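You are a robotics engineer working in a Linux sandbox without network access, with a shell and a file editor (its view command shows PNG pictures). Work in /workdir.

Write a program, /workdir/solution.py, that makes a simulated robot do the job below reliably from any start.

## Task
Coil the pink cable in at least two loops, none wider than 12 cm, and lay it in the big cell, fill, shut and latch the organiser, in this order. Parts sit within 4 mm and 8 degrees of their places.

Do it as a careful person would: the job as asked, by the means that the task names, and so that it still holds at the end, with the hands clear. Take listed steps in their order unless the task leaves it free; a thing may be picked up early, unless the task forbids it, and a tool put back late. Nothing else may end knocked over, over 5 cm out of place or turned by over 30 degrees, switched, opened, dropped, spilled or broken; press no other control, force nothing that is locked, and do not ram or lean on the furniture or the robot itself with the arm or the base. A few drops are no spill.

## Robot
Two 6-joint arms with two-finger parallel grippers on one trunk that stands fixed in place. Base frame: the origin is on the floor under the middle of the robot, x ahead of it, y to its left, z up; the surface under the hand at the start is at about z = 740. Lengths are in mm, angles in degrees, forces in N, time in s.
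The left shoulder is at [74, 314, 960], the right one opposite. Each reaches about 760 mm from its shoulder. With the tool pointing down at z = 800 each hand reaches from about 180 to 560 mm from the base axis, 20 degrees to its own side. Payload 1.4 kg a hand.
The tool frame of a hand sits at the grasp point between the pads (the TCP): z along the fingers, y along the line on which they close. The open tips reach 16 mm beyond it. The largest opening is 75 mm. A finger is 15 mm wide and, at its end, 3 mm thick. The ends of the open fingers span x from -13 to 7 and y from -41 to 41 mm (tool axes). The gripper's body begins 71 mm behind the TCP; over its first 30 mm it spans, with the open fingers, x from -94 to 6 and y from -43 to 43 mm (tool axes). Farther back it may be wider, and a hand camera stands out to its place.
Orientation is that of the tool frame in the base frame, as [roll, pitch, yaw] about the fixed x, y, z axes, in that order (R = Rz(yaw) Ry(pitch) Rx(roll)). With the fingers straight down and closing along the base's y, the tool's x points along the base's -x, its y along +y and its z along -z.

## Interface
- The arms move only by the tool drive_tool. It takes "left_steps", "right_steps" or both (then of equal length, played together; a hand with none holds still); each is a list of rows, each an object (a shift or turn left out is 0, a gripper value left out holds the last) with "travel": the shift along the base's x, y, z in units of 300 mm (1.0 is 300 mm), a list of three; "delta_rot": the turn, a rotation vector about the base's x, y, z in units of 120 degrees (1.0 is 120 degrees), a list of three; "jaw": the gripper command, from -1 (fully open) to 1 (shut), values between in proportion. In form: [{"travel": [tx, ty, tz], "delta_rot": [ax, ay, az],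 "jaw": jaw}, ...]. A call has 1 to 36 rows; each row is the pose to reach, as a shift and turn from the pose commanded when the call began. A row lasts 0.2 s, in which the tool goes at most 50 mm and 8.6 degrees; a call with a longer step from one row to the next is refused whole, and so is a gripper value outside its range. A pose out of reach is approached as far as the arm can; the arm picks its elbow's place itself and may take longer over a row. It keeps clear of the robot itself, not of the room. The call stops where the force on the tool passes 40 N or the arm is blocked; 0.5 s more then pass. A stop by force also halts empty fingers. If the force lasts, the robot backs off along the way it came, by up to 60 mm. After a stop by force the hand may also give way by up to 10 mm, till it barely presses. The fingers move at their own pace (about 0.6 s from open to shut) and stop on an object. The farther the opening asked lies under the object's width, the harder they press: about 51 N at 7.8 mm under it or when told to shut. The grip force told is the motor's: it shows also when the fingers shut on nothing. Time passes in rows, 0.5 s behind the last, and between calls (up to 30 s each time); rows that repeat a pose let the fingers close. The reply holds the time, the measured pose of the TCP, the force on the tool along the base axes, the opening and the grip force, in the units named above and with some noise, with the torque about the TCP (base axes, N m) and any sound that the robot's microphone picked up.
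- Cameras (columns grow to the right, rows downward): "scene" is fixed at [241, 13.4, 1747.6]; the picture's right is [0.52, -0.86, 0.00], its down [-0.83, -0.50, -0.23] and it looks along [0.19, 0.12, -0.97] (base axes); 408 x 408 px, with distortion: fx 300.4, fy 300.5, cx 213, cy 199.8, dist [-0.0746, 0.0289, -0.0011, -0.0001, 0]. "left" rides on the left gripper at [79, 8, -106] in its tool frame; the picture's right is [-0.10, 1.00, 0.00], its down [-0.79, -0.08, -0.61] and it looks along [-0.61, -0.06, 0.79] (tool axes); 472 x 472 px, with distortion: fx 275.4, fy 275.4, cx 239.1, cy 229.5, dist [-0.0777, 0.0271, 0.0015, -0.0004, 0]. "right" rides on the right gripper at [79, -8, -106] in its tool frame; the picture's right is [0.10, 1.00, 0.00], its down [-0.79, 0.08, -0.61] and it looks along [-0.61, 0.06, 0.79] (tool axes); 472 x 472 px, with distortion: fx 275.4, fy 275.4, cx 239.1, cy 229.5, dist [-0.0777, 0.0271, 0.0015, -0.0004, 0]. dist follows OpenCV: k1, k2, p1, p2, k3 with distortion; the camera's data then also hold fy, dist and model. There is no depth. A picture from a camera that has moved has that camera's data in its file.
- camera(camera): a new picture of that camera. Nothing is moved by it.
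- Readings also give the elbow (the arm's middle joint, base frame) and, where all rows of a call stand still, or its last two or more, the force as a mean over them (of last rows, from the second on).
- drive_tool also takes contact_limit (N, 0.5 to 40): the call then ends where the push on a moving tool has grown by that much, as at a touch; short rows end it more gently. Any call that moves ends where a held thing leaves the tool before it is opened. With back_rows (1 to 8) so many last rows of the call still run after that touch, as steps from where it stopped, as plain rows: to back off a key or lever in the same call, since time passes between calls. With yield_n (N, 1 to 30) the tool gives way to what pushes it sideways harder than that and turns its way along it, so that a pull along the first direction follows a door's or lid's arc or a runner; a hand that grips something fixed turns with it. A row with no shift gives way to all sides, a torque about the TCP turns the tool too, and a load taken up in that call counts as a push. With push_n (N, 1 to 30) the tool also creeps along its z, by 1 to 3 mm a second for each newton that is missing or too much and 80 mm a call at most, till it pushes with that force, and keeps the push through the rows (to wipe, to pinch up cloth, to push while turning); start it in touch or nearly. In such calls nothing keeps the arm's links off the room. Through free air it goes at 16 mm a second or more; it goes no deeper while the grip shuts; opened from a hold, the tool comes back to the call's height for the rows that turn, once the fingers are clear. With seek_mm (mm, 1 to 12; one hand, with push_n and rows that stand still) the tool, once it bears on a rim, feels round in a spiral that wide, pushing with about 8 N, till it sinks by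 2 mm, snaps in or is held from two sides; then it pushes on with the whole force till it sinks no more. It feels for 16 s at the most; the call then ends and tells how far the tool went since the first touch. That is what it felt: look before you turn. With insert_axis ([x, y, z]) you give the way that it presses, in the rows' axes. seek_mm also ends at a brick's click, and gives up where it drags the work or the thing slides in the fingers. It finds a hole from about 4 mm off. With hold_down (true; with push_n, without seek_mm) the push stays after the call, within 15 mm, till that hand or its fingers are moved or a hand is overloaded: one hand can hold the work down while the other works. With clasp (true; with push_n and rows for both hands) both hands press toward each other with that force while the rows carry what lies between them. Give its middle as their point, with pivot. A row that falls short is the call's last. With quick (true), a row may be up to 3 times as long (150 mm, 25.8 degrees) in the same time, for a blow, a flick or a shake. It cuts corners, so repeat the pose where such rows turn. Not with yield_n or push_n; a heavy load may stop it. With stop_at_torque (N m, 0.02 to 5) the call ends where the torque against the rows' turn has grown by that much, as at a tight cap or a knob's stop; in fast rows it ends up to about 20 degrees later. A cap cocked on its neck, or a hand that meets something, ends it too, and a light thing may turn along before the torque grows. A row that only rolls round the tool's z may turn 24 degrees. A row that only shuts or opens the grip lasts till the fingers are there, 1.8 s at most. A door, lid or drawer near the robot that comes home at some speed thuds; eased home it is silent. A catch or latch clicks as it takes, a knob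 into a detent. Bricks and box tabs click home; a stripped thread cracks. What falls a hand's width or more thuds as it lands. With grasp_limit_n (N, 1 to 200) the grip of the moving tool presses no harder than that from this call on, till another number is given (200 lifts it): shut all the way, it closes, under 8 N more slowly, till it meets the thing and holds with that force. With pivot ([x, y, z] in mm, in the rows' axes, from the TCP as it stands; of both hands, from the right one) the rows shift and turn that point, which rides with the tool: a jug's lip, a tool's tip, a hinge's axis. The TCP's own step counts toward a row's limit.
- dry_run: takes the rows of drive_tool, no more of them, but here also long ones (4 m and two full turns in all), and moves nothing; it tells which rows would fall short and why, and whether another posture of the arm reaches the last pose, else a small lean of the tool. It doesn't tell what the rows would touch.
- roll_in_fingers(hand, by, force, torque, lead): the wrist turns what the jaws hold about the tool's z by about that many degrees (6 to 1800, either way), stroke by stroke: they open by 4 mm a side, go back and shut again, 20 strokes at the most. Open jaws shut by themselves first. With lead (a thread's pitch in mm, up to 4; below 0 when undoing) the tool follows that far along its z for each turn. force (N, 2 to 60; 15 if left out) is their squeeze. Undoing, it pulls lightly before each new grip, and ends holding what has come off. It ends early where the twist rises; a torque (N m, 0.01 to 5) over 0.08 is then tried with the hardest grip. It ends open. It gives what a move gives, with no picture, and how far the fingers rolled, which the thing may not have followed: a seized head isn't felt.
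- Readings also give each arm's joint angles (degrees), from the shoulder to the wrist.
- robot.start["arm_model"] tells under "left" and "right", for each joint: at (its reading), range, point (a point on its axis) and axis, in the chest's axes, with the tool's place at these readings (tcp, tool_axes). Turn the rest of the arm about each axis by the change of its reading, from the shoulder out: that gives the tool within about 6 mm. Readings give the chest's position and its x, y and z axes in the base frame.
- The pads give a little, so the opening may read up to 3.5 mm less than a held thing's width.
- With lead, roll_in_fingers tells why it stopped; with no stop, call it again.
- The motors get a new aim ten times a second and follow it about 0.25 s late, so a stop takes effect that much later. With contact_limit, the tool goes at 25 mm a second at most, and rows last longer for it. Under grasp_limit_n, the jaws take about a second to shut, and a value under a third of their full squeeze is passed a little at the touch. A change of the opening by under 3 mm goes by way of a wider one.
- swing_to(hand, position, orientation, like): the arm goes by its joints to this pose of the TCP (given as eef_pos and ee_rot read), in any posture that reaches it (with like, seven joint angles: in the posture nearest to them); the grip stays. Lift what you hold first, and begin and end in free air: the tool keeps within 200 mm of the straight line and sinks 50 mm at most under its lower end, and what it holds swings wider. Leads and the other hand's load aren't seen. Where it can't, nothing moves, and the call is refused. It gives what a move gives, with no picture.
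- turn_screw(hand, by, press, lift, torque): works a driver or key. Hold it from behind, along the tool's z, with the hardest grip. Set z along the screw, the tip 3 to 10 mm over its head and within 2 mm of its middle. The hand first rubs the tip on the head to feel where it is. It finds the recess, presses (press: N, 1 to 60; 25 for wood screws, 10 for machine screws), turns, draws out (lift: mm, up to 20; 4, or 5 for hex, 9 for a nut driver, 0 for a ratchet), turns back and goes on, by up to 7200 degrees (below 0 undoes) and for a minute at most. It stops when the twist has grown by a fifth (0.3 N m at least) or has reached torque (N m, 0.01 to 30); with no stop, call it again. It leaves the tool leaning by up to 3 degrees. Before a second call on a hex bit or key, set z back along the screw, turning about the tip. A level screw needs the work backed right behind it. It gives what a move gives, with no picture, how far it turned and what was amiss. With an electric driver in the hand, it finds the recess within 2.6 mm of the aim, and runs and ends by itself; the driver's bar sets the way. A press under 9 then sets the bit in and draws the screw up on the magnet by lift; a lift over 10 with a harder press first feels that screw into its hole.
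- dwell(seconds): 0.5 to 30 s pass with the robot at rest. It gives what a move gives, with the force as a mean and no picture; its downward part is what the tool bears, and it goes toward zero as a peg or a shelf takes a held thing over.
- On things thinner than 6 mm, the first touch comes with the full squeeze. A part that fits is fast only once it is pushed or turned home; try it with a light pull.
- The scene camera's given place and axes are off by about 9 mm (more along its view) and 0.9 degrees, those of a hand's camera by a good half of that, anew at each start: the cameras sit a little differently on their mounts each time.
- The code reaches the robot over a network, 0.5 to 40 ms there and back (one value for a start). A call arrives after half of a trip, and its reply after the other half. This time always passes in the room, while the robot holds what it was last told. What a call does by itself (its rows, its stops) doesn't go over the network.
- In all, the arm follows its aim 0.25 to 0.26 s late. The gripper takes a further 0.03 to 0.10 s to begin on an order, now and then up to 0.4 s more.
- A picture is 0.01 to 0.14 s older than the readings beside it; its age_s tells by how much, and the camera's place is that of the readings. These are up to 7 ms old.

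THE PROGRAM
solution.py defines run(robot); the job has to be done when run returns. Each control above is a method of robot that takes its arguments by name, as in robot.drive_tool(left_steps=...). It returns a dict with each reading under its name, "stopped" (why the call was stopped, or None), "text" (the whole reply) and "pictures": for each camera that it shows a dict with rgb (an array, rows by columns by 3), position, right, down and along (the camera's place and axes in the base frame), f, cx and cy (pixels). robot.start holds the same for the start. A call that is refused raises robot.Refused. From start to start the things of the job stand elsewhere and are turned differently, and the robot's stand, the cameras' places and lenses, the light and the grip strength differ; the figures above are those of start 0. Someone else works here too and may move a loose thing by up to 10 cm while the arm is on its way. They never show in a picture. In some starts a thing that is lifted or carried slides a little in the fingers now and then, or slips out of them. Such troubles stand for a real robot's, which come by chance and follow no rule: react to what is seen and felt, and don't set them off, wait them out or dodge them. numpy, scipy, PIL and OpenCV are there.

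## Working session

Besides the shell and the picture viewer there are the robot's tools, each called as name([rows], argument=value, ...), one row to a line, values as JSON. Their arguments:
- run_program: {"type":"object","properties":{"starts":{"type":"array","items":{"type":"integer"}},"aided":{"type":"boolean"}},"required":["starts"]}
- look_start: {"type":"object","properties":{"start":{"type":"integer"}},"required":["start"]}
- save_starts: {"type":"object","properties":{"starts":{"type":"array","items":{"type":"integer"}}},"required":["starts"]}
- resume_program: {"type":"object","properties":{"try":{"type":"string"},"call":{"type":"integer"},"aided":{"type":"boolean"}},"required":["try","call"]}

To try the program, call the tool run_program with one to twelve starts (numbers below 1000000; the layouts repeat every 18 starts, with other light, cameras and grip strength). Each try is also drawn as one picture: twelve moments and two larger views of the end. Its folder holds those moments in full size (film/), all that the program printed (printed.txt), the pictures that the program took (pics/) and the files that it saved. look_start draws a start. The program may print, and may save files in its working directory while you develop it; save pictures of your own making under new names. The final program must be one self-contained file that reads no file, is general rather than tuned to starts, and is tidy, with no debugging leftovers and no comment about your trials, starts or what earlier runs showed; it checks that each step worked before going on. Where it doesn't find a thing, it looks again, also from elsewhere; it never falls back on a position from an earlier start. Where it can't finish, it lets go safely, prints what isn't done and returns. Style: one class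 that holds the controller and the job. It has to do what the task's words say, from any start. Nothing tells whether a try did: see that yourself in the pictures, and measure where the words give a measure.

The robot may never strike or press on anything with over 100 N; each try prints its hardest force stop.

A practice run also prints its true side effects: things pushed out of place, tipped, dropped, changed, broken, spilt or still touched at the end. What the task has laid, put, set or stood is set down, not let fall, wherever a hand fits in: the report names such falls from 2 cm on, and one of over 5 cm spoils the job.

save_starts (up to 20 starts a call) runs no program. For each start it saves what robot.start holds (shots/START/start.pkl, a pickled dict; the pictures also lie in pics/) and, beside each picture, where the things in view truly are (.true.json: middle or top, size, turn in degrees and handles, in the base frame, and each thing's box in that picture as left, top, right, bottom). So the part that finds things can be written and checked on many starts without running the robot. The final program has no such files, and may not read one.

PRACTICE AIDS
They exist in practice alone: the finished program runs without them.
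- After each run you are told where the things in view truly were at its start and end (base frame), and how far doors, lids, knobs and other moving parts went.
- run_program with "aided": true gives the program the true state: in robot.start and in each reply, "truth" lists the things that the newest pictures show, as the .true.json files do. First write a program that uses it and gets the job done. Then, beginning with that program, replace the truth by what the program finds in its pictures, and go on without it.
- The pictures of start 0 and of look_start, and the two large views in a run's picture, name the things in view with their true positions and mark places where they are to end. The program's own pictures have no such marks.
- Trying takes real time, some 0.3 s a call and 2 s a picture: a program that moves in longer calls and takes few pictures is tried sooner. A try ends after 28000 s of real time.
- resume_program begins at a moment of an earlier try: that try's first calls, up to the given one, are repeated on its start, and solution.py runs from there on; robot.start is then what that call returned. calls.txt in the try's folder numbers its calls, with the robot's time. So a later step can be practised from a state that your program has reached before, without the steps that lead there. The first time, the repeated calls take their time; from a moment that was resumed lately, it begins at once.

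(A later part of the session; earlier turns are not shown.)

```bash
cd /workdir; sed -n 272,362p dev/job.py
```

```text
        poses = poses[1:] + poses[-1:] * hold
        grip = {} if jaw is None else {'jaw': float(np.clip(1 - jaw / 37.5, -1, 1))}
        for part in np.array_split(np.arange(len(poses)), (len(poses) + 21) // 22):
            p0, r0 = self.command[hand]
            rows = [dict(travel=list((poses[k][0] - p0) / 300), delta_rot=list(twist(poses[k][1] @ r0.T) / 120), **grip)
                    for k in part]
            self.reply = self.robot.drive_tool(**{hand + '_steps': rows}, **options)
            self.command[hand] = poses[part[-1]]
            self.clicks += 'click' in self.reply['text']
            self.heard()
            behind = np.linalg.norm(self.reading(hand)[0] - self.command[hand][0])
            if self.reply['stopped'] or 'out of reach' in self.reply['text'] or behind > 45:
                self.note('short:', round(behind), [l[l.find('row'):] for l in self.reply['text'].split('\n') if 'row' in l])
                self.resume(hand)
                return False
        return True

    def resume(self, hand):
        """Take the place where a hand stands as the one that it was sent to."""
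        self.command[hand], self.target[hand], self.aims[hand] = self.reading(hand), self.pose(hand), self.angles(hand)

    def move(self, hand, pos=None, rot=None, **options):
        pos = self.target[hand][0] if pos is None else pos
        rot = self.target[hand][1] if rot is None else rot
        return self.drive(hand, (pos, rot), **options)

    def grip(self, hand, width, hold=0, **options):
        """Open to this width; 0 shuts the fingers with their full squeeze."""
        return self.move(hand, jaw=width, hold=hold, **options)

    def park(self, hand):
        """Take a hand up and out to its own side."""
        pos, home = self.pose(hand)[0], np.array([280, 440 * SIDE[hand], 950])
        if pos[2] < 880:
            self.rise(hand, 890)
        if np.linalg.norm(self.target[hand][0] - home) > 1:
            self.move(hand, home, facing(10 * SIDE[hand]))

    def rise(self, hand, height):
        """Go straight up to this height."""
        return self.move(hand, np.r_[self.target[hand][0][:2], height])

    def tip(self, hand):
        pos, rot = self.pose(hand)
        return pos + rot @ PAD

    def resting(self, hand, point, rot, width, surface):
        """Place of the TCP with the pads round a point and the lowest corner of the fingers on a surface."""
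        low = TIP * -rot[2, 2] + 6 * abs(rot[2, 0]) + width / 2 * abs(rot[2, 1])
        return np.r_[np.asarray(point)[:2] - (rot @ PAD)[:2], surface + low + self.level[hand]]

    def lower(self, hand, pos, firmly):
        """Go down to a place, or onto what is just above it; gives how far above it that is, and the joints' give."""
        self.move(hand, pos + [0, 0, 9], step=20)
        lag, above = np.clip(self.pose(hand)[0] - self.target[hand][0], -8, 8), np.inf
        for deeper in (4, 8, 12, 16, 20)[:5 if firmly else 3]:
            self.move(hand, pos - lag - [0, 0, deeper], step=5, hold=1)
            before, above = above, self.pose(hand)[0][2] - pos[2]
            if before - above < 1.6 if firmly else above + deeper > 2.0:
                break
        return above, lag

    def pinch(self, hand, point, rot, width, surface=TABLE, firmly=True, gently=False):
        """Set the open fingertips lightly on the surface round a point and shut them; gives the opening."""
        pos = self.resting(hand, point, rot, width, surface)
        self.move(hand, pos + [0, 0, 45], rot, jaw=width)
        above, lag = self.lower(hand, pos, firmly)
        self.level[hand] += np.clip(above, -4, 1) * firmly
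        if gently:
            self.move(hand, pos - lag + [0, 0, min(above, 1) - 2], jaw=0, hold=5, grasp_limit_n=5)
        shut = 0 if gently or rot[2, 2] < -0.94 else 1.3        # leaning tips would crush a cable into their corner
        self.move(hand, pos - lag + [0, 0, min(above, 1) - 2 - firmly], jaw=shut, hold=3, grasp_limit_n=200)
        return self.opening(hand)

    # ---------------------------------------------------------------- pictures

    def picture(self, hand):
        """A picture of a hand's camera with the joint readings that go with it."""
        self.reply = {**self.reply, **self.robot.camera(camera=hand)}
        shot = self.reply['pictures'][hand]
        rgb = np.asarray(shot['rgb'], np.float32)
        view = dict(hand=hand, rgb=rgb, angles=self.angles(hand), tool=self.reading(hand),
                    focal=np.array([shot['f'], shot['fy']]), middle=np.array([shot['cx'], shot['cy']]),
                    dist=np.array(shot['dist'], float), pos=np.array(shot['position'], float),
                    rot=np.array([shot['right'], shot['down'], shot['along']], float).T,
                    pink=3 * (rgb @ np.float32([1, -1.5, 0.5])) / (rgb.sum(2) + 30),
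                    bright=np.log(cv2.GaussianBlur(0.6 * rgb[..., 2] + 0.4 * rgb[..., 1], (0, 0), 0.7) + 25))
        pos, rot = self.pose(hand)
        for side in (-1, 1) if self.opening(hand) > 70 else ():
            cv2.fillConvexPoly(view['pink'], np.int32(self.project(view, pos + FINGER * [1, side, 1] @ rot.T)), np.nan)
        return view
```

```bash
cd /workdir; sed -n 600,965p dev/job.py
```

```text
    # ---------------------------------------------------------------- the pink cable

    def pink_map(self, view, centre, half, height=TABLE + 3):
        """How pink the table is round a place, one cell a millimetre; not a number where the view misses it."""
        return self.overhead(view, view['pink'], np.asarray(centre, float), half, height, fill=np.nan)

    def plugs(self, view, centre, half, height=TABLE + 5, thinnest=3.7):
        """The pink plugs in a view, widest first, as (middle of the body, heading that it points to, width)."""
        top = self.pink_map(view, centre, half, height)
        mask = np.nan_to_num(top) > max(0.3, 0.55 * np.percentile(top[top > 0.3], 90) if np.any(top > 0.3) else 1)
        depth = ndi.distance_transform_edt(mask)
        labels, count = ndi.label(ndi.gaussian_filter(depth, 1.0) > thinnest)
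        cells, found = np.argwhere(mask), []
        for label in range(1, count + 1):
            middle = np.average(np.argwhere(labels == label), 0, depth[labels == label] ** 2)
            offsets = cells - middle
            reach = np.linalg.norm(offsets, axis=1)
            rays = middle + np.arange(9, 23)[:, None, None] * heading(np.arange(0, 360, 6.0)).T
            filled = ndi.uniform_filter1d(ndi.map_coordinates(mask * 1.0, rays.T, order=1).mean(1), 3, mode='wrap')
            course = 6.0 * np.argmax(filled - 0.6 * np.roll(filled, 30))
            ring = (reach > 15) & (reach < 21)
            neck = offsets[ring & (offsets @ heading(course) > 0.87 * reach)]
            width = 2 * depth[labels == label].max() - 1
            unseen = np.isnan(top[tuple(slice(max(int(c) - 18, 0), int(c) + 19) for c in middle)]).any()
            if len(neck) > 3 and not unseen and width < 24 and (width > 10.4 or ring.sum() < 1.3 * len(neck)):
                found.append((np.asarray(centre)[:2] + middle - half, bearing(-neck.mean(0)), width))
        return sorted(found, key=lambda plug: -plug[2])

    def own_plug(self, view, centre, half, sense, height=TABLE + 5):
        """The plug of one half of the cable in a view, told by its width and by where it was last; or None."""
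        def doubt(plug, side):
            return min(np.linalg.norm(plug[0] - self.ends[side]), 150) / 55 + abs(plug[2] - PLUG_WIDTH[side]) / 2.5
        for thinnest, reach in ((3.7, np.inf), (2.6, 80)) if view else ():         # on its edge a plug looks thin
            own = [plug for plug in self.plugs(view, centre, half, height, thinnest)
                   if doubt(plug, sense) < doubt(plug, -sense) and np.linalg.norm(plug[0] - self.ends[sense]) < reach]
            if own:
                plug = min(own, key=lambda plug: doubt(plug, sense))
                self.note('own', sense, np.round(plug[0] - self.box[:2]), round(plug[2], 1), round(doubt(plug, sense), 1), round(doubt(plug, -sense), 1))
                self.ends[sense] = plug[0]
                return plug
        return None

    def find_plug(self, sense):
        """The plug of one half of the cable, looked for first where it was last; or None."""
        last = self.ends[sense]
        places = [last + place for place in ([0, 0], [-50, -60], [50, -100])]
        for place in places + [self.box[:2] + place for place in ([70, -300], [130, -180], [0, -380], [150, -400], [60, -50])]:
            view = self.look('right', place, yaw=0.6 * self.radial('right', place), lean=10, height=950)
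            plug = self.own_plug(view, place, 220, sense)
            if plug:
                return plug
        return None

    def cable_map(self, views):
        """Pink map of the right half of the table from several views, and the plugs that they show."""
        top, plugs = 0.0, []
        for place, view in views:
            top = np.fmax(top, self.pink_map(view, MAP_CENTRE, MAP_HALF, self.draped))
            plugs += [plug + (np.linalg.norm(plug[0] - place),) for plug in self.plugs(view, place, 200)]
        kept = []
        for plug in sorted(plugs, key=lambda plug: plug[3]):
            if all(np.linalg.norm(plug[0] - other[0]) > 18 for other in kept):
                kept.append(plug[:3])
        return top, sorted(kept, key=lambda plug: -plug[2])

    @staticmethod
    def trace(top, cell, course, length, corners=None):
        """Cells, 4 mm apart, of the pinkest smooth line from a cell of a map, and how pink each is; it may have corners."""
        score = ndi.gaussian_filter(np.clip(np.nan_to_num(top, nan=0.35), 0, 0.7), 1.0)
        swings = np.arange(-21, 22, 3.5)
        cells, courses, totals, steps = np.array([cell], float), np.array([course], float), np.zeros(1), []
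        for along in np.arange(4, length, 4):
            stiff = corners is not None and np.abs(np.array(corners) - along).min() > 15
            courses = (courses[:, None] + swings).ravel()
            cells = np.repeat(cells, len(swings), 0) + 4 * heading(courses).T
            pink = ndi.map_coordinates(score, cells.T, order=1)
            totals = (totals[:, None] - (0.003 if stiff else 0.0005) * swings ** 2).ravel() + pink - 0.8 * (pink < 0.15)
            order = np.argsort(-totals)
            bins = np.round(np.c_[cells / 3, courses / 12][order]).astype(int) @ [1 << 24, 1 << 12, 1]
            keep = order[np.sort(np.unique(bins, return_index=True)[1])[:300]]
            cells, courses, totals = cells[keep], courses[keep], totals[keep]
            steps.append((cells, pink[keep], keep // len(swings)))
        best, line = 0, []
        for cells, pink, parents in steps[::-1]:
            line.append([*cells[best], pink[best]])
            best = parents[best]
        return np.array(line)[::-1, :2], np.array(line)[::-1, 2]

    def cable(self):
        """The cable as it lies, as points 4 mm apart from the wide plug on, or None."""
        near, far = 255, np.clip(self.box[0] + 160, 440, 510)
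        views, origin = [], MAP_CENTRE - MAP_HALF
        for places in ([(near, -30), (far, -60), (far, -290), (near, -270)], [(near, -470), (far, -470)]):
            for x, y in places:
                place = np.array([x, self.box[1] + y])
                view = self.look('right', place, yaw=0.6 * self.radial('right', place), lean=5, height=950)
                views += [(place, view)] if view else []
            if views and len(views) <= 4:
                self.relocate(views[0][1])
            top, plugs = self.cable_map(views)
            for point, pointing, width in plugs:
                cells, pink = self.trace(top, point - 12 * heading(pointing) - origin, pointing + 180, CABLE)
                line = cells + origin
                lost = (pink < 0.25) & (line[:, 0] > 205)
                ends = [other for other in plugs if other[0] is not point and np.linalg.norm(other[0] - line[-1]) < 45]
                self.note('cable', np.round(point), round(pointing), round(width), lost.sum(), len(ends))
                whole = lost.sum() < 12 and ends
                if whole or width > 14 and lost[:130].sum() < 8 and (len(views) > 4 or pink[:130].min() > 0.2):
                    line = line[::-1] if whole and ends[0][2] > width + 1.5 else line
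                    self.plot(top, line - origin)
                    return line
        self.plot(top, np.zeros((0, 2)))
        return None

    def local(self, points):
        """How far places lie behind and to the left of the middle of the big cell."""
        return tuple((np.asarray(points)[..., :2] - self.box[:2]) @ heading(self.box[2] + k) for k in (0, 90))

    def off_box(self, points):
        """How far places lie outside the open organiser, seen from above."""
        back, left = self.local(points)
        return np.hypot(np.maximum(np.abs(back - 68) - 138, 0), np.maximum(np.abs(left - 33.5) - 102, 0))

    def in_cell(self, points):
        """How far places lie inside the walls of the big cell."""
        back, left = self.local(points)
        return np.minimum(61 - np.abs(back), 65 - np.abs(left))

    def draped(self, points):
        """The likely height of cable that lies over these places."""
        return np.interp(self.off_box(points), (10, 110), (RIM + 3, TABLE + 3))

    def relief(self, points):
        """Height of the table and the open organiser under these places, its walls taken thick."""
        back, left = self.local(points)
        lid = RIM - 0.146 * (back - HINGE)
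        return np.select([self.in_cell(points) > 4, (np.abs(back) < 70) & (np.abs(left - 33.5) < 107),
                          (np.abs(back - 130) < 55) & (np.abs(left - 33.5) < 94), self.off_box(points) < 6],
                         [TABLE + 2, RIM, lid - 6, lid], TABLE)

    def clears_box(self, pos, rot, width):
        """Whether the fingers, open this wide, keep off the organiser."""
        edge = np.vstack([np.linspace([x0, side * (width / 2 + 3), TIP], [x1, side * (width / 2 + 14), -71], 12)
                          for x0, x1 in ((-9, -94), (7, 7)) for side in (-1, 1)])
        points = pos + edge @ rot.T
        return np.all(points[:, 2] > np.where(self.relief(points) > TABLE + 2, self.relief(points) - 3, 0))

    def strand_grip(self, hand, line, indices, leans, flips=(0,), asides=(0, -15, 15)):
        """The first of these points of the cable that a hand can pinch cleanly, with its heading, the yaw and the lean."""
        for k in indices:
            others = np.delete(line, slice(max(k - 9, 0), k + 10), 0)
            if np.linalg.norm(others - line[k], axis=1).min() < 22 or self.relief(line[k]) == RIM:
                continue
            surface = RIM - 8 if self.in_cell(line[k]) > 0 else self.relief(line[k])
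            course = bearing(line[k - 3] - line[k + 3])
            for aside, lean, flip in product(asides, leans, flips):
                rot = facing(course + flip + aside, lean)
                pos = self.resting(hand, line[k], rot, 28, surface)
                if self.clears_box(pos, rot, 28) and all(self.reachable(hand, pos + shift, rot, 6) for shift in ([-8, 0, -8], [0, 0, 50])):
                    return k, course, course + flip + aside, lean
        return None

    def locate_strand(self, point, course, hands, thick):
        """Place in space of the strand or plug near a point, from a view on either side of it, or None."""
        across = np.r_[heading(course + 90), 0]
        for side, hand, aside in product((0, 12, -12, 24, -24), hands, (0, 35, -35, -70, 70)):
            goals = [self.aim(hand, point, yaw=self.radial(hand, point) + aside, height=885,
                              tilt=turn(np.r_[heading(course), 0], side + tilt)) for tilt in (-15, 15)]
            if all(goals) and abs(np.subtract(*(pos + rot @ CAMERA for pos, rot in goals)) @ across) > 95:
                break
        else:
            self.note('no stereo')
            return None
        views = []
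        for goal in goals:
            self.move(hand, *goal, jaw=75, hold=1)
            views.append(self.picture(hand))
        if hand != hands[0]:
            self.park(hand)
        best = (0.0, None)
        for height, swing in product(np.arange(TABLE + 3, 815, 2.5), np.arange(-20, 21, 4.0)):
            first, second = (self.overhead(view, view['pink'], point, (14 - thick // 3, 22), height, course + swing).clip(0, 0.8)
                             for view in views)
            match = ndi.uniform_filter1d(np.nan_to_num(np.fmin(first, second)).mean(0), thick | 1) - 0.003 * np.abs(np.arange(-22, 23))
            if match.max() > best[0]:
                best = match.max(), np.r_[point + (match.argmax() - 22) * heading(course + swing + 90), height]
        self.note('strand', hand, point, round(course), round(best[0], 2), best[1])
        return best[1] if best[0] > 0.25 else None

    def strand_pose(self, hand, point, rot, width):
        """The lowest place of a hand whose open fingers stand round a point of the cable and clear of the organiser, or None."""
        for depth in (8, 5, 2):
            pos = self.resting(hand, point, rot, width, max(point[2] - depth, self.relief(point)))
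            if self.clears_box(pos - [0, 0, self.level[hand]], rot, width):
                return pos
        return None

    def pinch_strand(self, hand, point, rot, thick=3):
        """Pinch the cable at a point in space, on the table or off it; False if there is no room or more is caught."""
        width, floor = 24 + thick, float(self.relief(point))
        pos = self.strand_pose(hand, point, rot, width)
        if pos is None or not self.approach(hand, pos, rot, jaw=width):
            self.note('no room', point)
            return False
        if point[2] < floor + 9:
            self.pinch(hand, point, rot, width, floor, firmly=floor < RIM)
        else:
            self.move(hand, pos + [0, 0, 25], rot, step=25)
            lag = np.clip(self.pose(hand)[0] - self.target[hand][0], -8, 8)
            self.move(hand, pos - lag, step=15, hold=1)
            self.move(hand, jaw=0 if rot[2, 2] < -0.94 else 1.3, hold=3)
        if self.opening(hand) > thick + 3:
            self.note('caught', self.opening(hand))
            self.let_go(hand)
            return False
        return True

    def holds(self, hand):
        """Whether the pink cable is seen to leave a hand's shut fingertips."""
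        view = self.picture(hand)
        pos, rot = self.pose(hand)
        x, y = np.round(self.project(view, pos + rot @ [10, 0, 13])).astype(int)
        width = 2 * ndi.distance_transform_edt(view['pink'][y - 20:y + 21, x - 20:x + 21] > 0.3)[8:-8, 8:-8]
        self.note('holds', hand, round(width.max(), 1), np.sum(width > 6.5), self.opening(hand), self.reply[hand + '_grip_force'])
        return np.sum(width > 6.5) > 12 or 0.6 < self.opening(hand) < 6 and self.reply[hand + '_grip_force'] > 4

    def approach(self, hand, pos, rot, **options):
        """Go to a place above a pose, clear of all that lies on the table."""
        for up in (100, 80, 65, 50):
            if self.reachable(hand, pos + [0, 0, up], rot, 1):
                break
        return self.move(hand, pos + [0, 0, up], rot, **options)

    def bow(self, along):
        """Place and heading on the curve that the cable should lie in, this far from the cell toward the wide plug."""
        steps = np.linspace(0, along, 40)
        courses = np.clip(45 - np.degrees(steps / 105), -90, 100)
        return self.box[:2] + heading(courses).mean(1) * along, courses[-1]

    def take_middle(self):
        """Draw the cable across the big cell and pinch its middle; gives the cable and the index of that point."""
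        wanted = int(MIDDLE / 4)
        near = sorted(range(wanted - 70, wanted + 25), key=lambda k: abs(k - wanted))
        missed = True
        for attempt in range(9):
            line = self.cable()
            if line is None:
                continue
            grip = final = None
            if not missed:
                self.park('right')
                grip = final = self.strand_grip('left', line, [k for k in near[:9] if self.off_box(line[k]) < 60], (PITCH,))
                grip = grip or self.strand_grip('left', line, near[:40], (0, -12, 12), (0, 180))
                grip = grip or self.strand_grip('left', line, near, (0, -12, 12, 24), (0, 180))
                self.note('left grip', grip and (4 * (grip[0] - wanted), line[grip[0]] - self.box[:2], np.round(grip[1:])))
            if grip is None:
                pointing, missed = bearing(line[0] - line[2]), False
                self.fetch((line[0] + 12 * heading(pointing), pointing, 16))
                continue
            k, course, yaw, lean = grip
            point = np.r_[line[k], TABLE + 2] if self.off_box(line[k]) > 110 else self.locate_strand(line[k], course, HANDS, 3)
            missed = point is None or not self.pinch_strand('left', point, facing(yaw, lean))
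            if not missed:
                self.rise('left', 820)
                missed = not self.holds('left')
                if missed:
                    self.let_go('left')
            if not missed:
                if final:
                    return line, k
                spot, new = self.bow(4 * (wanted - k))
                turned = self.radial('left', line[k]) + wrap(yaw - self.radial('left', line[k]))
                self.sweep('left', [(*line[k], 815, turned), (*(spot + 25 * heading(new + 45)), 830, turned + wrap(new - course)),
                                    (*spot, RIM + 14, turned + wrap(new - course))], lean)
                self.let_go('left', 30)
            self.park('left')
        raise self.Failed('the middle of the pink cable could not be gripped')

    def fetch(self, plug):
        """Draw the cable toward the organiser by its wide plug, and lay that down again on the right."""
        grip = self.grip_plug(plug, 0)
        if grip:
            yaw, lean, _ = grip
            cell, spot = self.box[:2], self.parking()
            self.sweep('right', [(*self.tip('right')[:2], 830, yaw), (*(cell + [20, -60]), 930, 50), (*(cell + [50, 150]), 980, 60),
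                                 (*(cell + [120, 100]), 930, 10), (spot[0] + 15, cell[1] - 20, 870, -60),
                                 (*spot, 790, -90), (*spot, TABLE + 7, -90)], lean)
            self.let_go('right')

    def parking(self):
        """Where the wide plug lies out of the way."""
        return np.array([min(self.box[0] + 180, 525), self.box[1] - 200])

    def sweep(self, hand, waypoints, pitch=0.0, wish=(0.0, 0.0), **options):
        """Carry the fingertips through (x, y, z, yaw), leaning as needed and turning as far as the wrist goes."""
        waypoints = np.array(waypoints, float)
        dense = [waypoints[0]]
        for a, b in zip(waypoints, waypoints[1:]):
            count = int(max(np.linalg.norm((b - a)[:3]) / 80, abs(b[3] - a[3]) / 24)) + 1
            dense += list(np.linspace(a, b, count + 1)[1:])
        goals, lean, leans = [], np.array(wish, float), []
        for *point, yaw in dense[::-1]:
            radial = self.radial(hand, point)
            for room, choices in ((132, 5), (126, 5), (120, 5), (114, 30), (108, 90), (96, 130)):
                turned = np.clip(yaw, radial - room, radial + room)
                found = self.posture(hand, np.array(point), turned, pitch, 0.7 * lean + 0.3 * np.array(wish), choices)
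                if found:
                    *goal, lean = found
                    goals.append(goal)
                    leans.append((round(turned), *lean))
                    break
            else:
                leans.append((round(yaw), 'none'))
        self.note('sweep', [l for l in leans[::-1] if l[1] == 'none' or np.hypot(*l[1:]) > 42], leans[-1], leans[0])
        return bool(goals) and self.drive(hand, *goals[::-1], **options)

    def posture(self, hand, point, yaw, pitch, wish, choices=60):
        """The pose with the fingertips at a point whose lean is nearest to a wished one, with that lean."""
        for lean in LEANS[np.argsort(np.linalg.norm(LEANS - wish, axis=1))][:choices]:
            rot = spin([-lean[1], lean[0], 0]) @ facing(yaw, pitch)
            if self.reachable(hand, point - rot @ PAD, rot):
                return point - rot @ PAD, rot, lean
        return None

    def settle(self, hand):
        """Make up for the joints' give, so that the hand truly stands where it was sent."""
        pos, rot = self.target[hand]
        self.move(hand, pos + np.clip(pos - self.pose(hand)[0], -12, 12), step=20)

    def sink(self, hand, height):
        """Make up for the joints' give on the way down, so that the fingertips are truly this low."""
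        self.move(hand, self.target[hand][0] + [0, 0, np.clip(height - self.tip(hand)[2], -14, 0)], step=5)

    def anchor(self, yaw, radius, height, roll=42.0):
        """Hold the middle of the cable over the side of the big cell, the left hand leaning out of the way; False if it cannot."""
        options = product((0, 6, 12, 20, 30), (0, 8, 16), (0, -8, -16, 8, -26))
        for back, less, more in sorted(options, key=lambda option: 1.5 * option[0] + option[1] + abs(option[2]) / 2):
            course = yaw - back * np.sign(yaw - 10)
            rot = turn(np.r_[heading(course), 0], less - roll) @ facing(course, PITCH + more)
            pos = np.r_[self.box[:2] + radius * heading(course + 90), TABLE + height] - rot @ PAD
            if self.reachable('left', pos - [8, 0, 0], rot):
                self.move('left', pos, rot, step=25)
                self.settle('left')
                return True
        self.note('no anchor', yaw, radius, height)
        return False

    def plug_stance(self, point, pointing, sense, width=36):
        """Yaw and lean of the right hand on a plug: turned as far against the sense as it goes, else along the plug."""
        radial, point = self.radial('right', point), np.r_[point, TABLE][:3]
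        most = 162 if width <= 30 else 140
        first = radial - sense * most + sense * ((sense * (pointing - radial) + most) % 180) if sense else pointing
        options = product((0, 180) if sense else (0,), range(0, most - 112, 7), (0, 12, -12, 24, -24, 36, 46))
        for flip, aside, lean in sorted(options, key=lambda option: option[0] + 2 * option[1] + abs(option[2])):
            yaw = first + sense * flip - aside * np.sign(first - radial)
            rot = facing(yaw, lean)
            pos = self.strand_pose('right', point, rot, width)
            if (pos is not None and (pos + np.array([[-130, 0, -130], CAMERA]) @ rot.T)[:, 0].max() < max(570, point[0] + 45)
                    and all(self.reachable('right', pos + [0, 0, up], rot) for up in (-8, 50))):
                return yaw, lean, first + sense * flip
        return None

    def grip_plug(self, plug, sense):
        """Grip a plug with the right hand, after a closer look; gives the hand's yaw and lean and the plug's heading."""
        point, _, width = plug
        view = self.look('right', point, yaw=0.6 * self.radial('right', point), height=880)
```

```bash
cd /workdir; sed -n 965,1335p dev/job.py
```

```text
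        view = self.look('right', point, yaw=0.6 * self.radial('right', point), height=880)
        near = [seen for seen in (self.plugs(view, point, 110) if view else []) if abs(seen[2] - width) < 3.5]
        point, pointing, _ = min(near or [plug], key=lambda seen: np.linalg.norm(seen[0] - point))
        raised = self.off_box(point) < 25
        point = self.locate_strand(point, pointing, ['right'], int(width)) if raised else np.r_[point, TABLE + 4]
        stance = point is not None and self.plug_stance(point, pointing, sense, 38)
        self.note('grip', point, round(pointing), stance)
        if not stance or not self.pinch_strand('right', point, facing(*stance[:2]), 14):
            return None
        if self.opening('right') < 5:
            self.let_go('right', 30)
            return None
        return *stance[:2], pointing + stance[0] - stance[2]

    def let_go(self, hand, wider=12):
        self.grip(hand, self.opening(hand) + wider, hold=1)
        pos, rot = self.target[hand]
        self.move(hand, pos - 70 * rot[:, 2] if rot[2, 2] < -0.8 else pos + [0, 0, 70], step=25)

    def park_plug(self):
        """Lay the wide plug out of the way of the small one."""
        for attempt in range(3):
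            plug = self.find_plug(-1)
            grip = plug and self.grip_plug(plug, 0)
            if grip:
                spot = self.ends[-1] = self.parking()
                self.sweep('right', [(*self.tip('right')[:2], 800, grip[0]), (*spot, 800, -85), (*spot, TABLE + 7, -85)], grip[1])
                self.let_go('right')
                return

    def draw_aside(self, line, length):
        """Draw the small plug away from the wide one, by the cable behind it."""
        if min(np.linalg.norm(line[-1] - place) for place in (line[0], self.parking())) > 130:
            return
        for k in (-30, -40, -22):
            course = bearing(line[k + 3] - line[k - 3])
            point = self.locate_strand(line[k], course, ['right'], 3)
            stance = point is not None and self.plug_stance(point[:2], course, 0, 27)
            if stance and self.pinch_strand('right', np.r_[point[:2], TABLE + 2], facing(*stance[:2])):
                spot = self.tip('left')[:2] + (length + 4 * k - 45) * heading(-88)
                self.put_down([(*point[:2], TABLE + 25, stance[0]), (*spot, TABLE + 25, -45), (*spot, TABLE + 6, -45)], stance[1])
                self.ends[1] = spot + [40, -70]
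                return

    def straighten(self, sense, length):
        """Draw one half of the cable out by its plug or, where that cannot be gripped, by a strand."""
        plug = self.find_plug(sense)
        grip = plug and self.grip_plug(plug, -sense)
        self.note('straighten', grip)
        if not grip:
            self.pull_clear(sense)
            return
        (yaw, lean, pointing), pull, kinks = grip, LOBES[sense]['pull'], len(self.kinks[sense])
        spot = self.ends[sense] = self.tip('left')[:2] + (length - 50 - 45 * kinks) * heading(pull)
        goal, height = yaw - sense * (wrap(sense * (pointing - pull) - 80 * kinks - 20) + 70), 70
        if self.in_cell(plug[0]) > -30:
            goal, height = yaw - sense * 200, 170
        self.put_down([(*plug[0], TABLE + height, yaw), (*spot, TABLE + 60, goal), (*spot, TABLE + 7, goal)], lean)

    def pull_clear(self, sense):
        """Draw one half of the cable a little away from the organiser, by the free strand nearest to its plug."""
        centre = (self.ends[sense] + self.placed([-130, 0, 0])[:2]) / 2
        view = self.look('right', centre, yaw=0.6 * self.radial('right', centre), height=930)
        cells = np.argwhere(np.nan_to_num(self.pink_map(view, centre, 150)) > 0.35) + centre - 150 if view else np.zeros((0, 2))
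        for point in sorted(cells[self.off_box(cells) > 25], key=lambda cell: np.linalg.norm(cell - self.ends[sense]))[:600:20]:
            near = cells[np.linalg.norm(cells - point, axis=1) < 19]
            point = near.mean(0)
            axes = np.linalg.svd(near - point)[2]
            stance = len(near) > 80 and np.abs((near - point) @ axes[1]).max() < 7 and self.plug_stance(point, bearing(axes[0]), sense, 27)
            if stance:
                point = self.locate_strand(point, bearing(axes[0]), ['right'], 3)
                if point is not None and self.pinch_strand('right', point, facing(*stance[:2])):
                    shift, (yaw, lean, _) = np.r_[70 * heading(self.box[2] - 90)], stance
                    self.put_down([(*point[:2], TABLE + 70, yaw), (*(point[:2] + shift), TABLE + 60, yaw), (*(point[:2] + shift), TABLE + 6, yaw)], lean)
                    self.ends[sense] = self.ends[sense] + shift
                self.note('pull clear', point)
                return

    def tail(self, sense):
        """The last stretch of one half of the cable, as points 4 mm apart from its plug on, with all the pink near it."""
        plug = self.find_plug(sense)
        if plug is None or self.in_cell(plug[0]) > 0:
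            return None
        centre = plug[0] - 35 * heading(plug[1])
        yaw = 0.6 * self.radial('right', centre)
        view = self.look('right', centre - 45 * heading(yaw), yaw=yaw, height=915)
        plug = self.own_plug(view, centre, 130, sense)
        if plug is None:
            return None
        point, pointing, _ = plug
        top = self.pink_map(view, centre, 180, TABLE + 2)
        cells, pink = self.trace(top, point - 12 * heading(pointing) - centre + 180, pointing + 180, 170, [0] + self.kinks[sense])
        self.show(view, centre, 180, cells)
        return cells + centre - 180, pink, np.argwhere(np.nan_to_num(top) > 0.3) + centre - 180

    def grip_tail(self, sense, along):
        """Pinch the bare cable about this far behind a plug; gives the stretch ahead, the hand's yaw and lean and the cable's heading."""
        found = self.tail(sense)
        if found is None:
            self.note('no tail')
            return None
        line, pink, cells = found
        for k in sorted(range(max(int(along / 4) - 4, 3), int(along / 4) + 4), key=lambda k: abs(4 * k + 4 - along)):
            course = bearing(line[k - 2] - line[k + 2])
            offsets = cells - line[k]
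            beside = np.abs(offsets @ heading(course + 90))[np.abs(offsets @ heading(course)) < 13]
            width = min(30.0, 2 * beside[beside > 8].min(initial=99) - 10)
            clear = width > 15 and self.off_box(line[k]) > 12 and pink[k] > 0.38 and np.mean(pink[:k + 3] > 0.25) > 0.85
            stance = clear and self.plug_stance(line[k], course, sense, width)
            if stance:
                break
        else:
            self.note('no tail grip', along, line[k] - self.box[:2], round(width), np.mean(pink[:k + 3] > 0.25))
            return None
        yaw, lean, parallel = stance
        rot = facing(yaw, lean)
        self.approach('right', self.resting('right', line[k], rot, width, TABLE), rot)
        opening = self.pinch('right', line[k], rot, width)
        self.note('tail', 4 * k + 4, np.round(line[k] - self.box[:2]), round(course), 'yaw', round(yaw), lean, round(width), opening, 'bend', round(sense * wrap(bearing(line[0] - line[6]) - bearing(line[14] - line[24]))))
        if opening > 5.5:
            self.let_go('right')
            return None
        end = line[0] + (31 - 4 * sense) * heading(bearing(line[0] - line[2]))
        return (np.vstack([end, line[:k]]) - line[k]) @ turn('z', parallel - yaw)[:2, :2], yaw, lean, course + yaw - parallel

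    def put_down(self, way, lean):
        """Carry the cable along a way that ends on the table, and leave it there."""
        self.sweep('right', way, lean)
        self.sink('right', TABLE + 6)
        self.let_go('right', 16)

    def turn_round(self, sense, length, grip, yaw):
        """Lay the held end down turned toward the cell, for a new grip from the other side, its hook clear of the organiser."""
        ahead, gripped, lean, course = grip
        plan, tip = LOBES[sense], self.tip('right')[:2]
        self.anchor(plan['anchor'][0], plan['aside'], plan['anchor'][2])
        for reach in np.arange(0.62 * length, length - 36, 4):
            at = self.tip('left')[:2] + reach * heading(plan['drop'])
            turned = min(sense * (self.radial('right', at) + 85 - plan['drop']) % 360, 120 + 0.75 * (length - reach))
            hooks = np.array([at + ahead @ turn('z', course - plan['drop'] - sense * less)[:2, :2] for less in np.linspace(turned - 60, turned, 7)])
            if self.off_box(hooks).min() > 16:
                break
        goal = yaw + 90 * sense + wrap(plan['drop'] + sense * (turned - 90) - (course + yaw - gripped))
        self.note('turn round', round(length), round(reach), round(turned), round(self.off_box(hooks).min()), round(yaw), round(goal))
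        self.put_down([(*tip, TABLE + 30, yaw), (*(at + [10 * sense, -8]), TABLE + 50, goal - 15 * sense), (*at, TABLE + 6, goal)], lean)
        self.ends[sense] = hooks[2, 0]

    def tauten(self, pull):
        """Creep along a heading till the cable holds the right hand back; gives the distance between the hands, or None."""
        for step in range(12):
            before = self.tip('right')[:2] @ heading(pull)
            self.move('right', self.target['right'][0] + np.r_[9 * heading(pull), 0], step=9)
            if step and self.tip('right')[:2] @ heading(pull) - before < 4.5:
                return (self.tip('right') - self.tip('left'))[:2] @ heading(pull)
        return None

    def kink(self, sense, length):
        """Bend the end of one half of the cable, so that it keeps a hook, and leave that turned toward the cell."""
        plan, pull = LOBES[sense], LOBES[sense]['pull']
        for kink in plan['kinks'][len(self.kinks[sense]):]:
            for attempt in range(6):
                grip = self.grip_tail(sense, kink[0])
                if not grip:
                    if attempt % 2:
                        self.straighten(sense, length)
                    continue
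                (ahead, yaw, lean, course), held = grip, self.tip('left')[:2]
                straight, along = yaw + wrap(pull - course), 4 * len(ahead)
                spot = self.ends[sense] = held + (length - along - 25) * heading(pull)
                self.sweep('right', [(*self.tip('right')[:2], TABLE + 12, yaw), (*spot, TABLE + 12, straight + 15 * sense)], lean)
                reach = self.tauten(pull)
                self.note('taut', reach and round(reach + along), round(length))
                if reach:
                    break
                self.put_down([(*spot, TABLE + 8, straight)], lean)
                self.check_anchor()
            else:
                raise self.Failed('the end of the pink cable could not be gripped')
            spot, length, bent = held + (reach - 10) * heading(pull), reach + along - 5, straight + sense * kink[1]
            self.sweep('right', [(*(spot + 10 * heading(pull)), TABLE + 12, straight + 40 * sense), (*spot, TABLE + 12, bent)], lean)
            self.kinks[sense].append(along + 5)
            spot = self.ends[sense] = spot - 35 * heading(pull) + 10 * heading(pull + 90 * sense)
            if kink == plan['kinks'][-1]:
                self.sweep('right', [(*spot, TABLE + 20, bent)], lean)
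                self.turn_round(sense, length - along, grip, bent)
            else:
                self.put_down([(*spot, TABLE + 8, bent - 10 * sense)], lean)

    def check_anchor(self):
        if not self.holds('left'):
            raise self.Failed('the pink cable slipped from the left hand')

    def hook_shift(self, point, hook):
        """The least shift of a place for the right hand with which the hook that it holds lies inside the big cell."""
        shifts = np.array(list(product(range(-40, 41, 4), repeat=2)), float)
        spots = point + shifts
        tight = (np.maximum(7 - self.in_cell(spots[:, None] + hook).min(1), 0) + 2 * np.maximum(21 - self.in_cell(spots), 0)
                 + 2 * np.maximum(58 - np.linalg.norm(spots - self.tip('left')[:2], axis=1), 0))
        best = np.argmin(np.linalg.norm(shifts, axis=1) + 4 * tight)
        self.note('hook', np.round(self.local(point)), np.round(self.local(point + hook[0])), shifts[best], round(tight[best]))
        return shifts[best]

    def lay(self, sense, grip, turned):
        """Raise the held end high, turn it round and lower it into the big cell, so that its half forms a loop."""
        (ahead, yaw, lean, _), plan = grip, LOBES[sense]
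        way = np.array([(x * sense, y, TABLE + z, yaw + sense * max(0, plan['total'] - short - turned)) for x, y, z, short in plan['path']])
        way[:, :2] = self.box[:2] + way[:, :2] @ turn('z', -plan['yaw'])[:2, :2]
        self.sweep('right', [(*self.tip('right')[:2], TABLE + 50, yaw), way[0]], lean, (0, -15))
        if not self.holds('right'):
            self.let_go('right')
            return False
        self.anchor(plan['yaw'], *plan['hold'][0])
        swing = sense * min(sense * (way[-1, 3] - yaw), sense * (self.radial('right', self.box) - yaw) + 126)
        hook = ahead @ turn('z', -swing)[:2, :2]
        way[-3:, :2] += np.outer((0.5, 1, 1), self.hook_shift(way[-1, :2], hook))
        self.sweep('right', way, lean, (0, -15))
        self.anchor(plan['yaw'], *plan['hold'][1])
        self.sink('right', TABLE + 10)
        self.ends[sense] = way[-1, :2] + 0.6 * hook[0]
        self.let_go('right')
        return True

    def lobe(self, sense, length):
        """Make one half of the cable into a loop in the big cell, while the left hand holds the middle."""
        plan = LOBES[sense]
        self.anchor(*plan['anchor'])
        self.kink(sense, length)
        self.view_cell()
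        for stroke in range(10):
            grip = self.grip_tail(sense, HOLD)
            if not grip:
                if stroke % 2:
                    self.straighten(sense, length)
                continue
            ahead, yaw, _, course = grip
            turned = 250 + wrap(sense * (course - plan['yaw'] - 90 - 90 * sense) - 250)
            room = sense * (self.radial('right', self.box) - yaw) + 120
            self.note('stroke', sense, 'turned', round(turned), 'can', round(turned + room))
            if turned + room < plan['total'] - 45:
                self.turn_round(sense, length - 4 * len(ahead) - 20, grip, yaw)
            elif self.lay(sense, grip, turned):
                if self.lies_inside(sense):
                    return
                self.note('REDO')
                self.check_anchor()
                self.anchor(*plan['anchor'])
                self.straighten(sense, length)
        raise self.Failed('the pink cable could not be laid in a loop')

    def view_cell(self, hand='right'):
        """Look down on the big cell, as straight as a hand can, and take the organiser's pose anew."""
        goals = [self.aim(hand, self.box[:2], yaw=self.box[2] - SIDE[hand] * aside, lean=lean, height=height)
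                 for aside, lean, height in product((0, 25, -25, -50, 50), (-14, -8), (920, 895))]
        goals = sorted(filter(None, goals), key=lambda goal: np.linalg.norm((goal[0] + goal[1] @ CAMERA - self.box)[:2]) // 25)
        for goal in goals[:5:2]:
            self.move(hand, *goal, jaw=75, hold=1)
            view = self.picture(hand)
            if self.relocate(view):
                return view
        raise self.Failed('the organiser was not found again')

    def inside(self, view, places):
        """How far inside the big cell's walls something may be that shows at these places on the level of their top."""
        eye = self.camera(view)[0]
        return np.maximum(self.in_cell(places), self.in_cell(eye[:2] + (places - eye[:2]) * (eye[2] - TABLE - 4) / (eye[2] - RIM)))

    def overhang(self, view, plug):
        """How far a plug sticks out over the big cell's walls."""
        point, pointing, width = plug
        return -self.inside(view, point + np.arange(-9, 1.3 * width + 1)[:, None] * heading(pointing)).min()

    def outline(self, view):
        """Points on the outline of all the pink in and round the big cell, on the level of the top of its walls."""
        mask = ndi.binary_opening(np.nan_to_num(self.pink_map(view, self.box[:2], 140, RIM + 3 + self.lift)) > 0.33)
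        return np.argwhere(mask & ~ndi.binary_erosion(mask)) + self.box[:2] - 140

    def lies_inside(self, sense):
        """Whether a half that has been laid is in the big cell, but for what can be tucked in at the end."""
        for attempt in range(3):
            view = self.view_cell()
            self.save(view, 'cellB' if sense > 0 else 'cellA')
            plug = self.own_plug(view, self.box[:2], 140, sense, RIM + 3 + self.lift)
            self.note('laid', plug and round(self.overhang(view, plug), 1), np.sum(self.inside(view, self.outline(view)) < -5))
            if sense < 0:
                return np.sum(self.inside(view, self.outline(view)) < -5) < 260
            if plug is None:
                plug = self.find_plug(sense)
                return plug is None or self.in_cell(plug[0]) > -30
            if not -0.5 < self.overhang(view, plug) < 55 or attempt == 2:
                return self.overhang(view, plug) < 15
            self.tuck(*plug)

    def spill(self, view):
        """Place, heading and thickness of a piece of the pink cable that lies on or over the big cell's walls, or None."""
        for plug in self.plugs(view, self.box[:2], 140, RIM + 3 + self.lift):
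            if self.overhang(view, plug) > -0.5:
                return plug
        cells = self.outline(view)
        self.note('spill', view['hand'], np.sort(self.inside(view, cells))[[0, 8, 30]], np.round(self.local(self.camera(view)[0])))
        if np.sum(self.inside(view, cells) < 0) < 9:
            return None
        near = cells[np.linalg.norm(cells - cells[self.inside(view, cells).argmin()], axis=1) < 18]
        axis = np.linalg.svd(near - near.mean(0), full_matrices=False)[2][0]
        return near.mean(0), bearing(axis * np.sign(axis @ (near.mean(0) - self.box[:2]))), 7

    def tuck(self, point, pointing, thick):
        """Put a piece that sticks out back into the big cell, a plug with a turn along its loop."""
        thick, sense = int(thick), 1 if thick < 14 else -1
        point = self.locate_strand(point, pointing, ['right'], thick)
        stance = point is not None and self.plug_stance(point, pointing, sense, 28 + thick)
        self.note('tuck', point, round(pointing), thick, stance)
        if not stance or not self.pinch_strand('right', point, facing(*stance[:2]), thick + 4):
            return
        yaw, lean, _ = stance
        side, plug = bearing(point[:2] - self.box[:2]), self.opening('right') > 5
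        swing = sense * np.clip(60 + wrap(sense * (side - pointing) + 65), 0, 140) if plug else 0.0
        spot = self.box[:2] + 30 * heading(side + 20 * sense * plug)
        self.note('swing', self.opening('right'), round(swing))
        self.sweep('right', [(*point[:2], max(point[2], RIM) + 10, yaw), (*spot, RIM + 12, yaw + 1.15 * swing),
                             (*spot, TABLE + 12, yaw + swing)], lean, step=20)
        self.sink('right', TABLE + 11)
        self.let_go('right', 10)

    def wind(self):
        """Hold the middle of the pink cable over the big cell and lay each half round in it."""
        line, middle = self.take_middle()
        lengths, self.ends = {-1: 4.0 * middle, 1: CABLE - 30 - 4 * middle}, {-1: line[0], 1: line[-1]}
        self.draw_aside(line, lengths[1])
        self.park('right')
        if not self.anchor(*LOBES[1]['anchor']):
            raise self.Failed('the left hand cannot hold the cable over the big cell')
        self.park_plug()
        self.keep(lengths=lengths)
        for sense in (1, -1):
            self.lobe(sense, lengths[sense])
        self.park('right')
        self.anchor(24, 44, 30, 12)
        self.anchor(24, 46, 12, 12)
        self.anchor(24, (46, 30, 16)[VARIANT % 3], 12, 12)
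        self.let_go('left')
        self.park('left')

    def coil(self):
        """Coil the pink cable in the big cell."""
        self.wind()
        for attempt in range(7):
            for hand in HANDS[::-1]:
                self.park(OTHER[hand])
                view = self.view_cell(hand)
                self.save(view, 'cell' if hand == 'right' else 'cellL')
                spill = self.spill(view)
                if spill:
                    self.park('left')
                    self.tuck(*spill)
                    break
            else:
                return
        raise self.Failed('the pink cable does not lie coiled in the big cell')

    def release(self):
        """Set down what the hands hold, and take them away."""
        for hand in HANDS[::-1]:
            if self.opening(hand) < 20:
                tip = self.tip(hand)
                self.rise(hand, self.target[hand][0][2] - max(0, tip[2] - self.relief(tip) - 18))
                self.let_go(hand)
            self.park(hand)

    # ---------------------------------------------------------------- the white cable

    def bundle_match(self, view, pose, camera, part):
```

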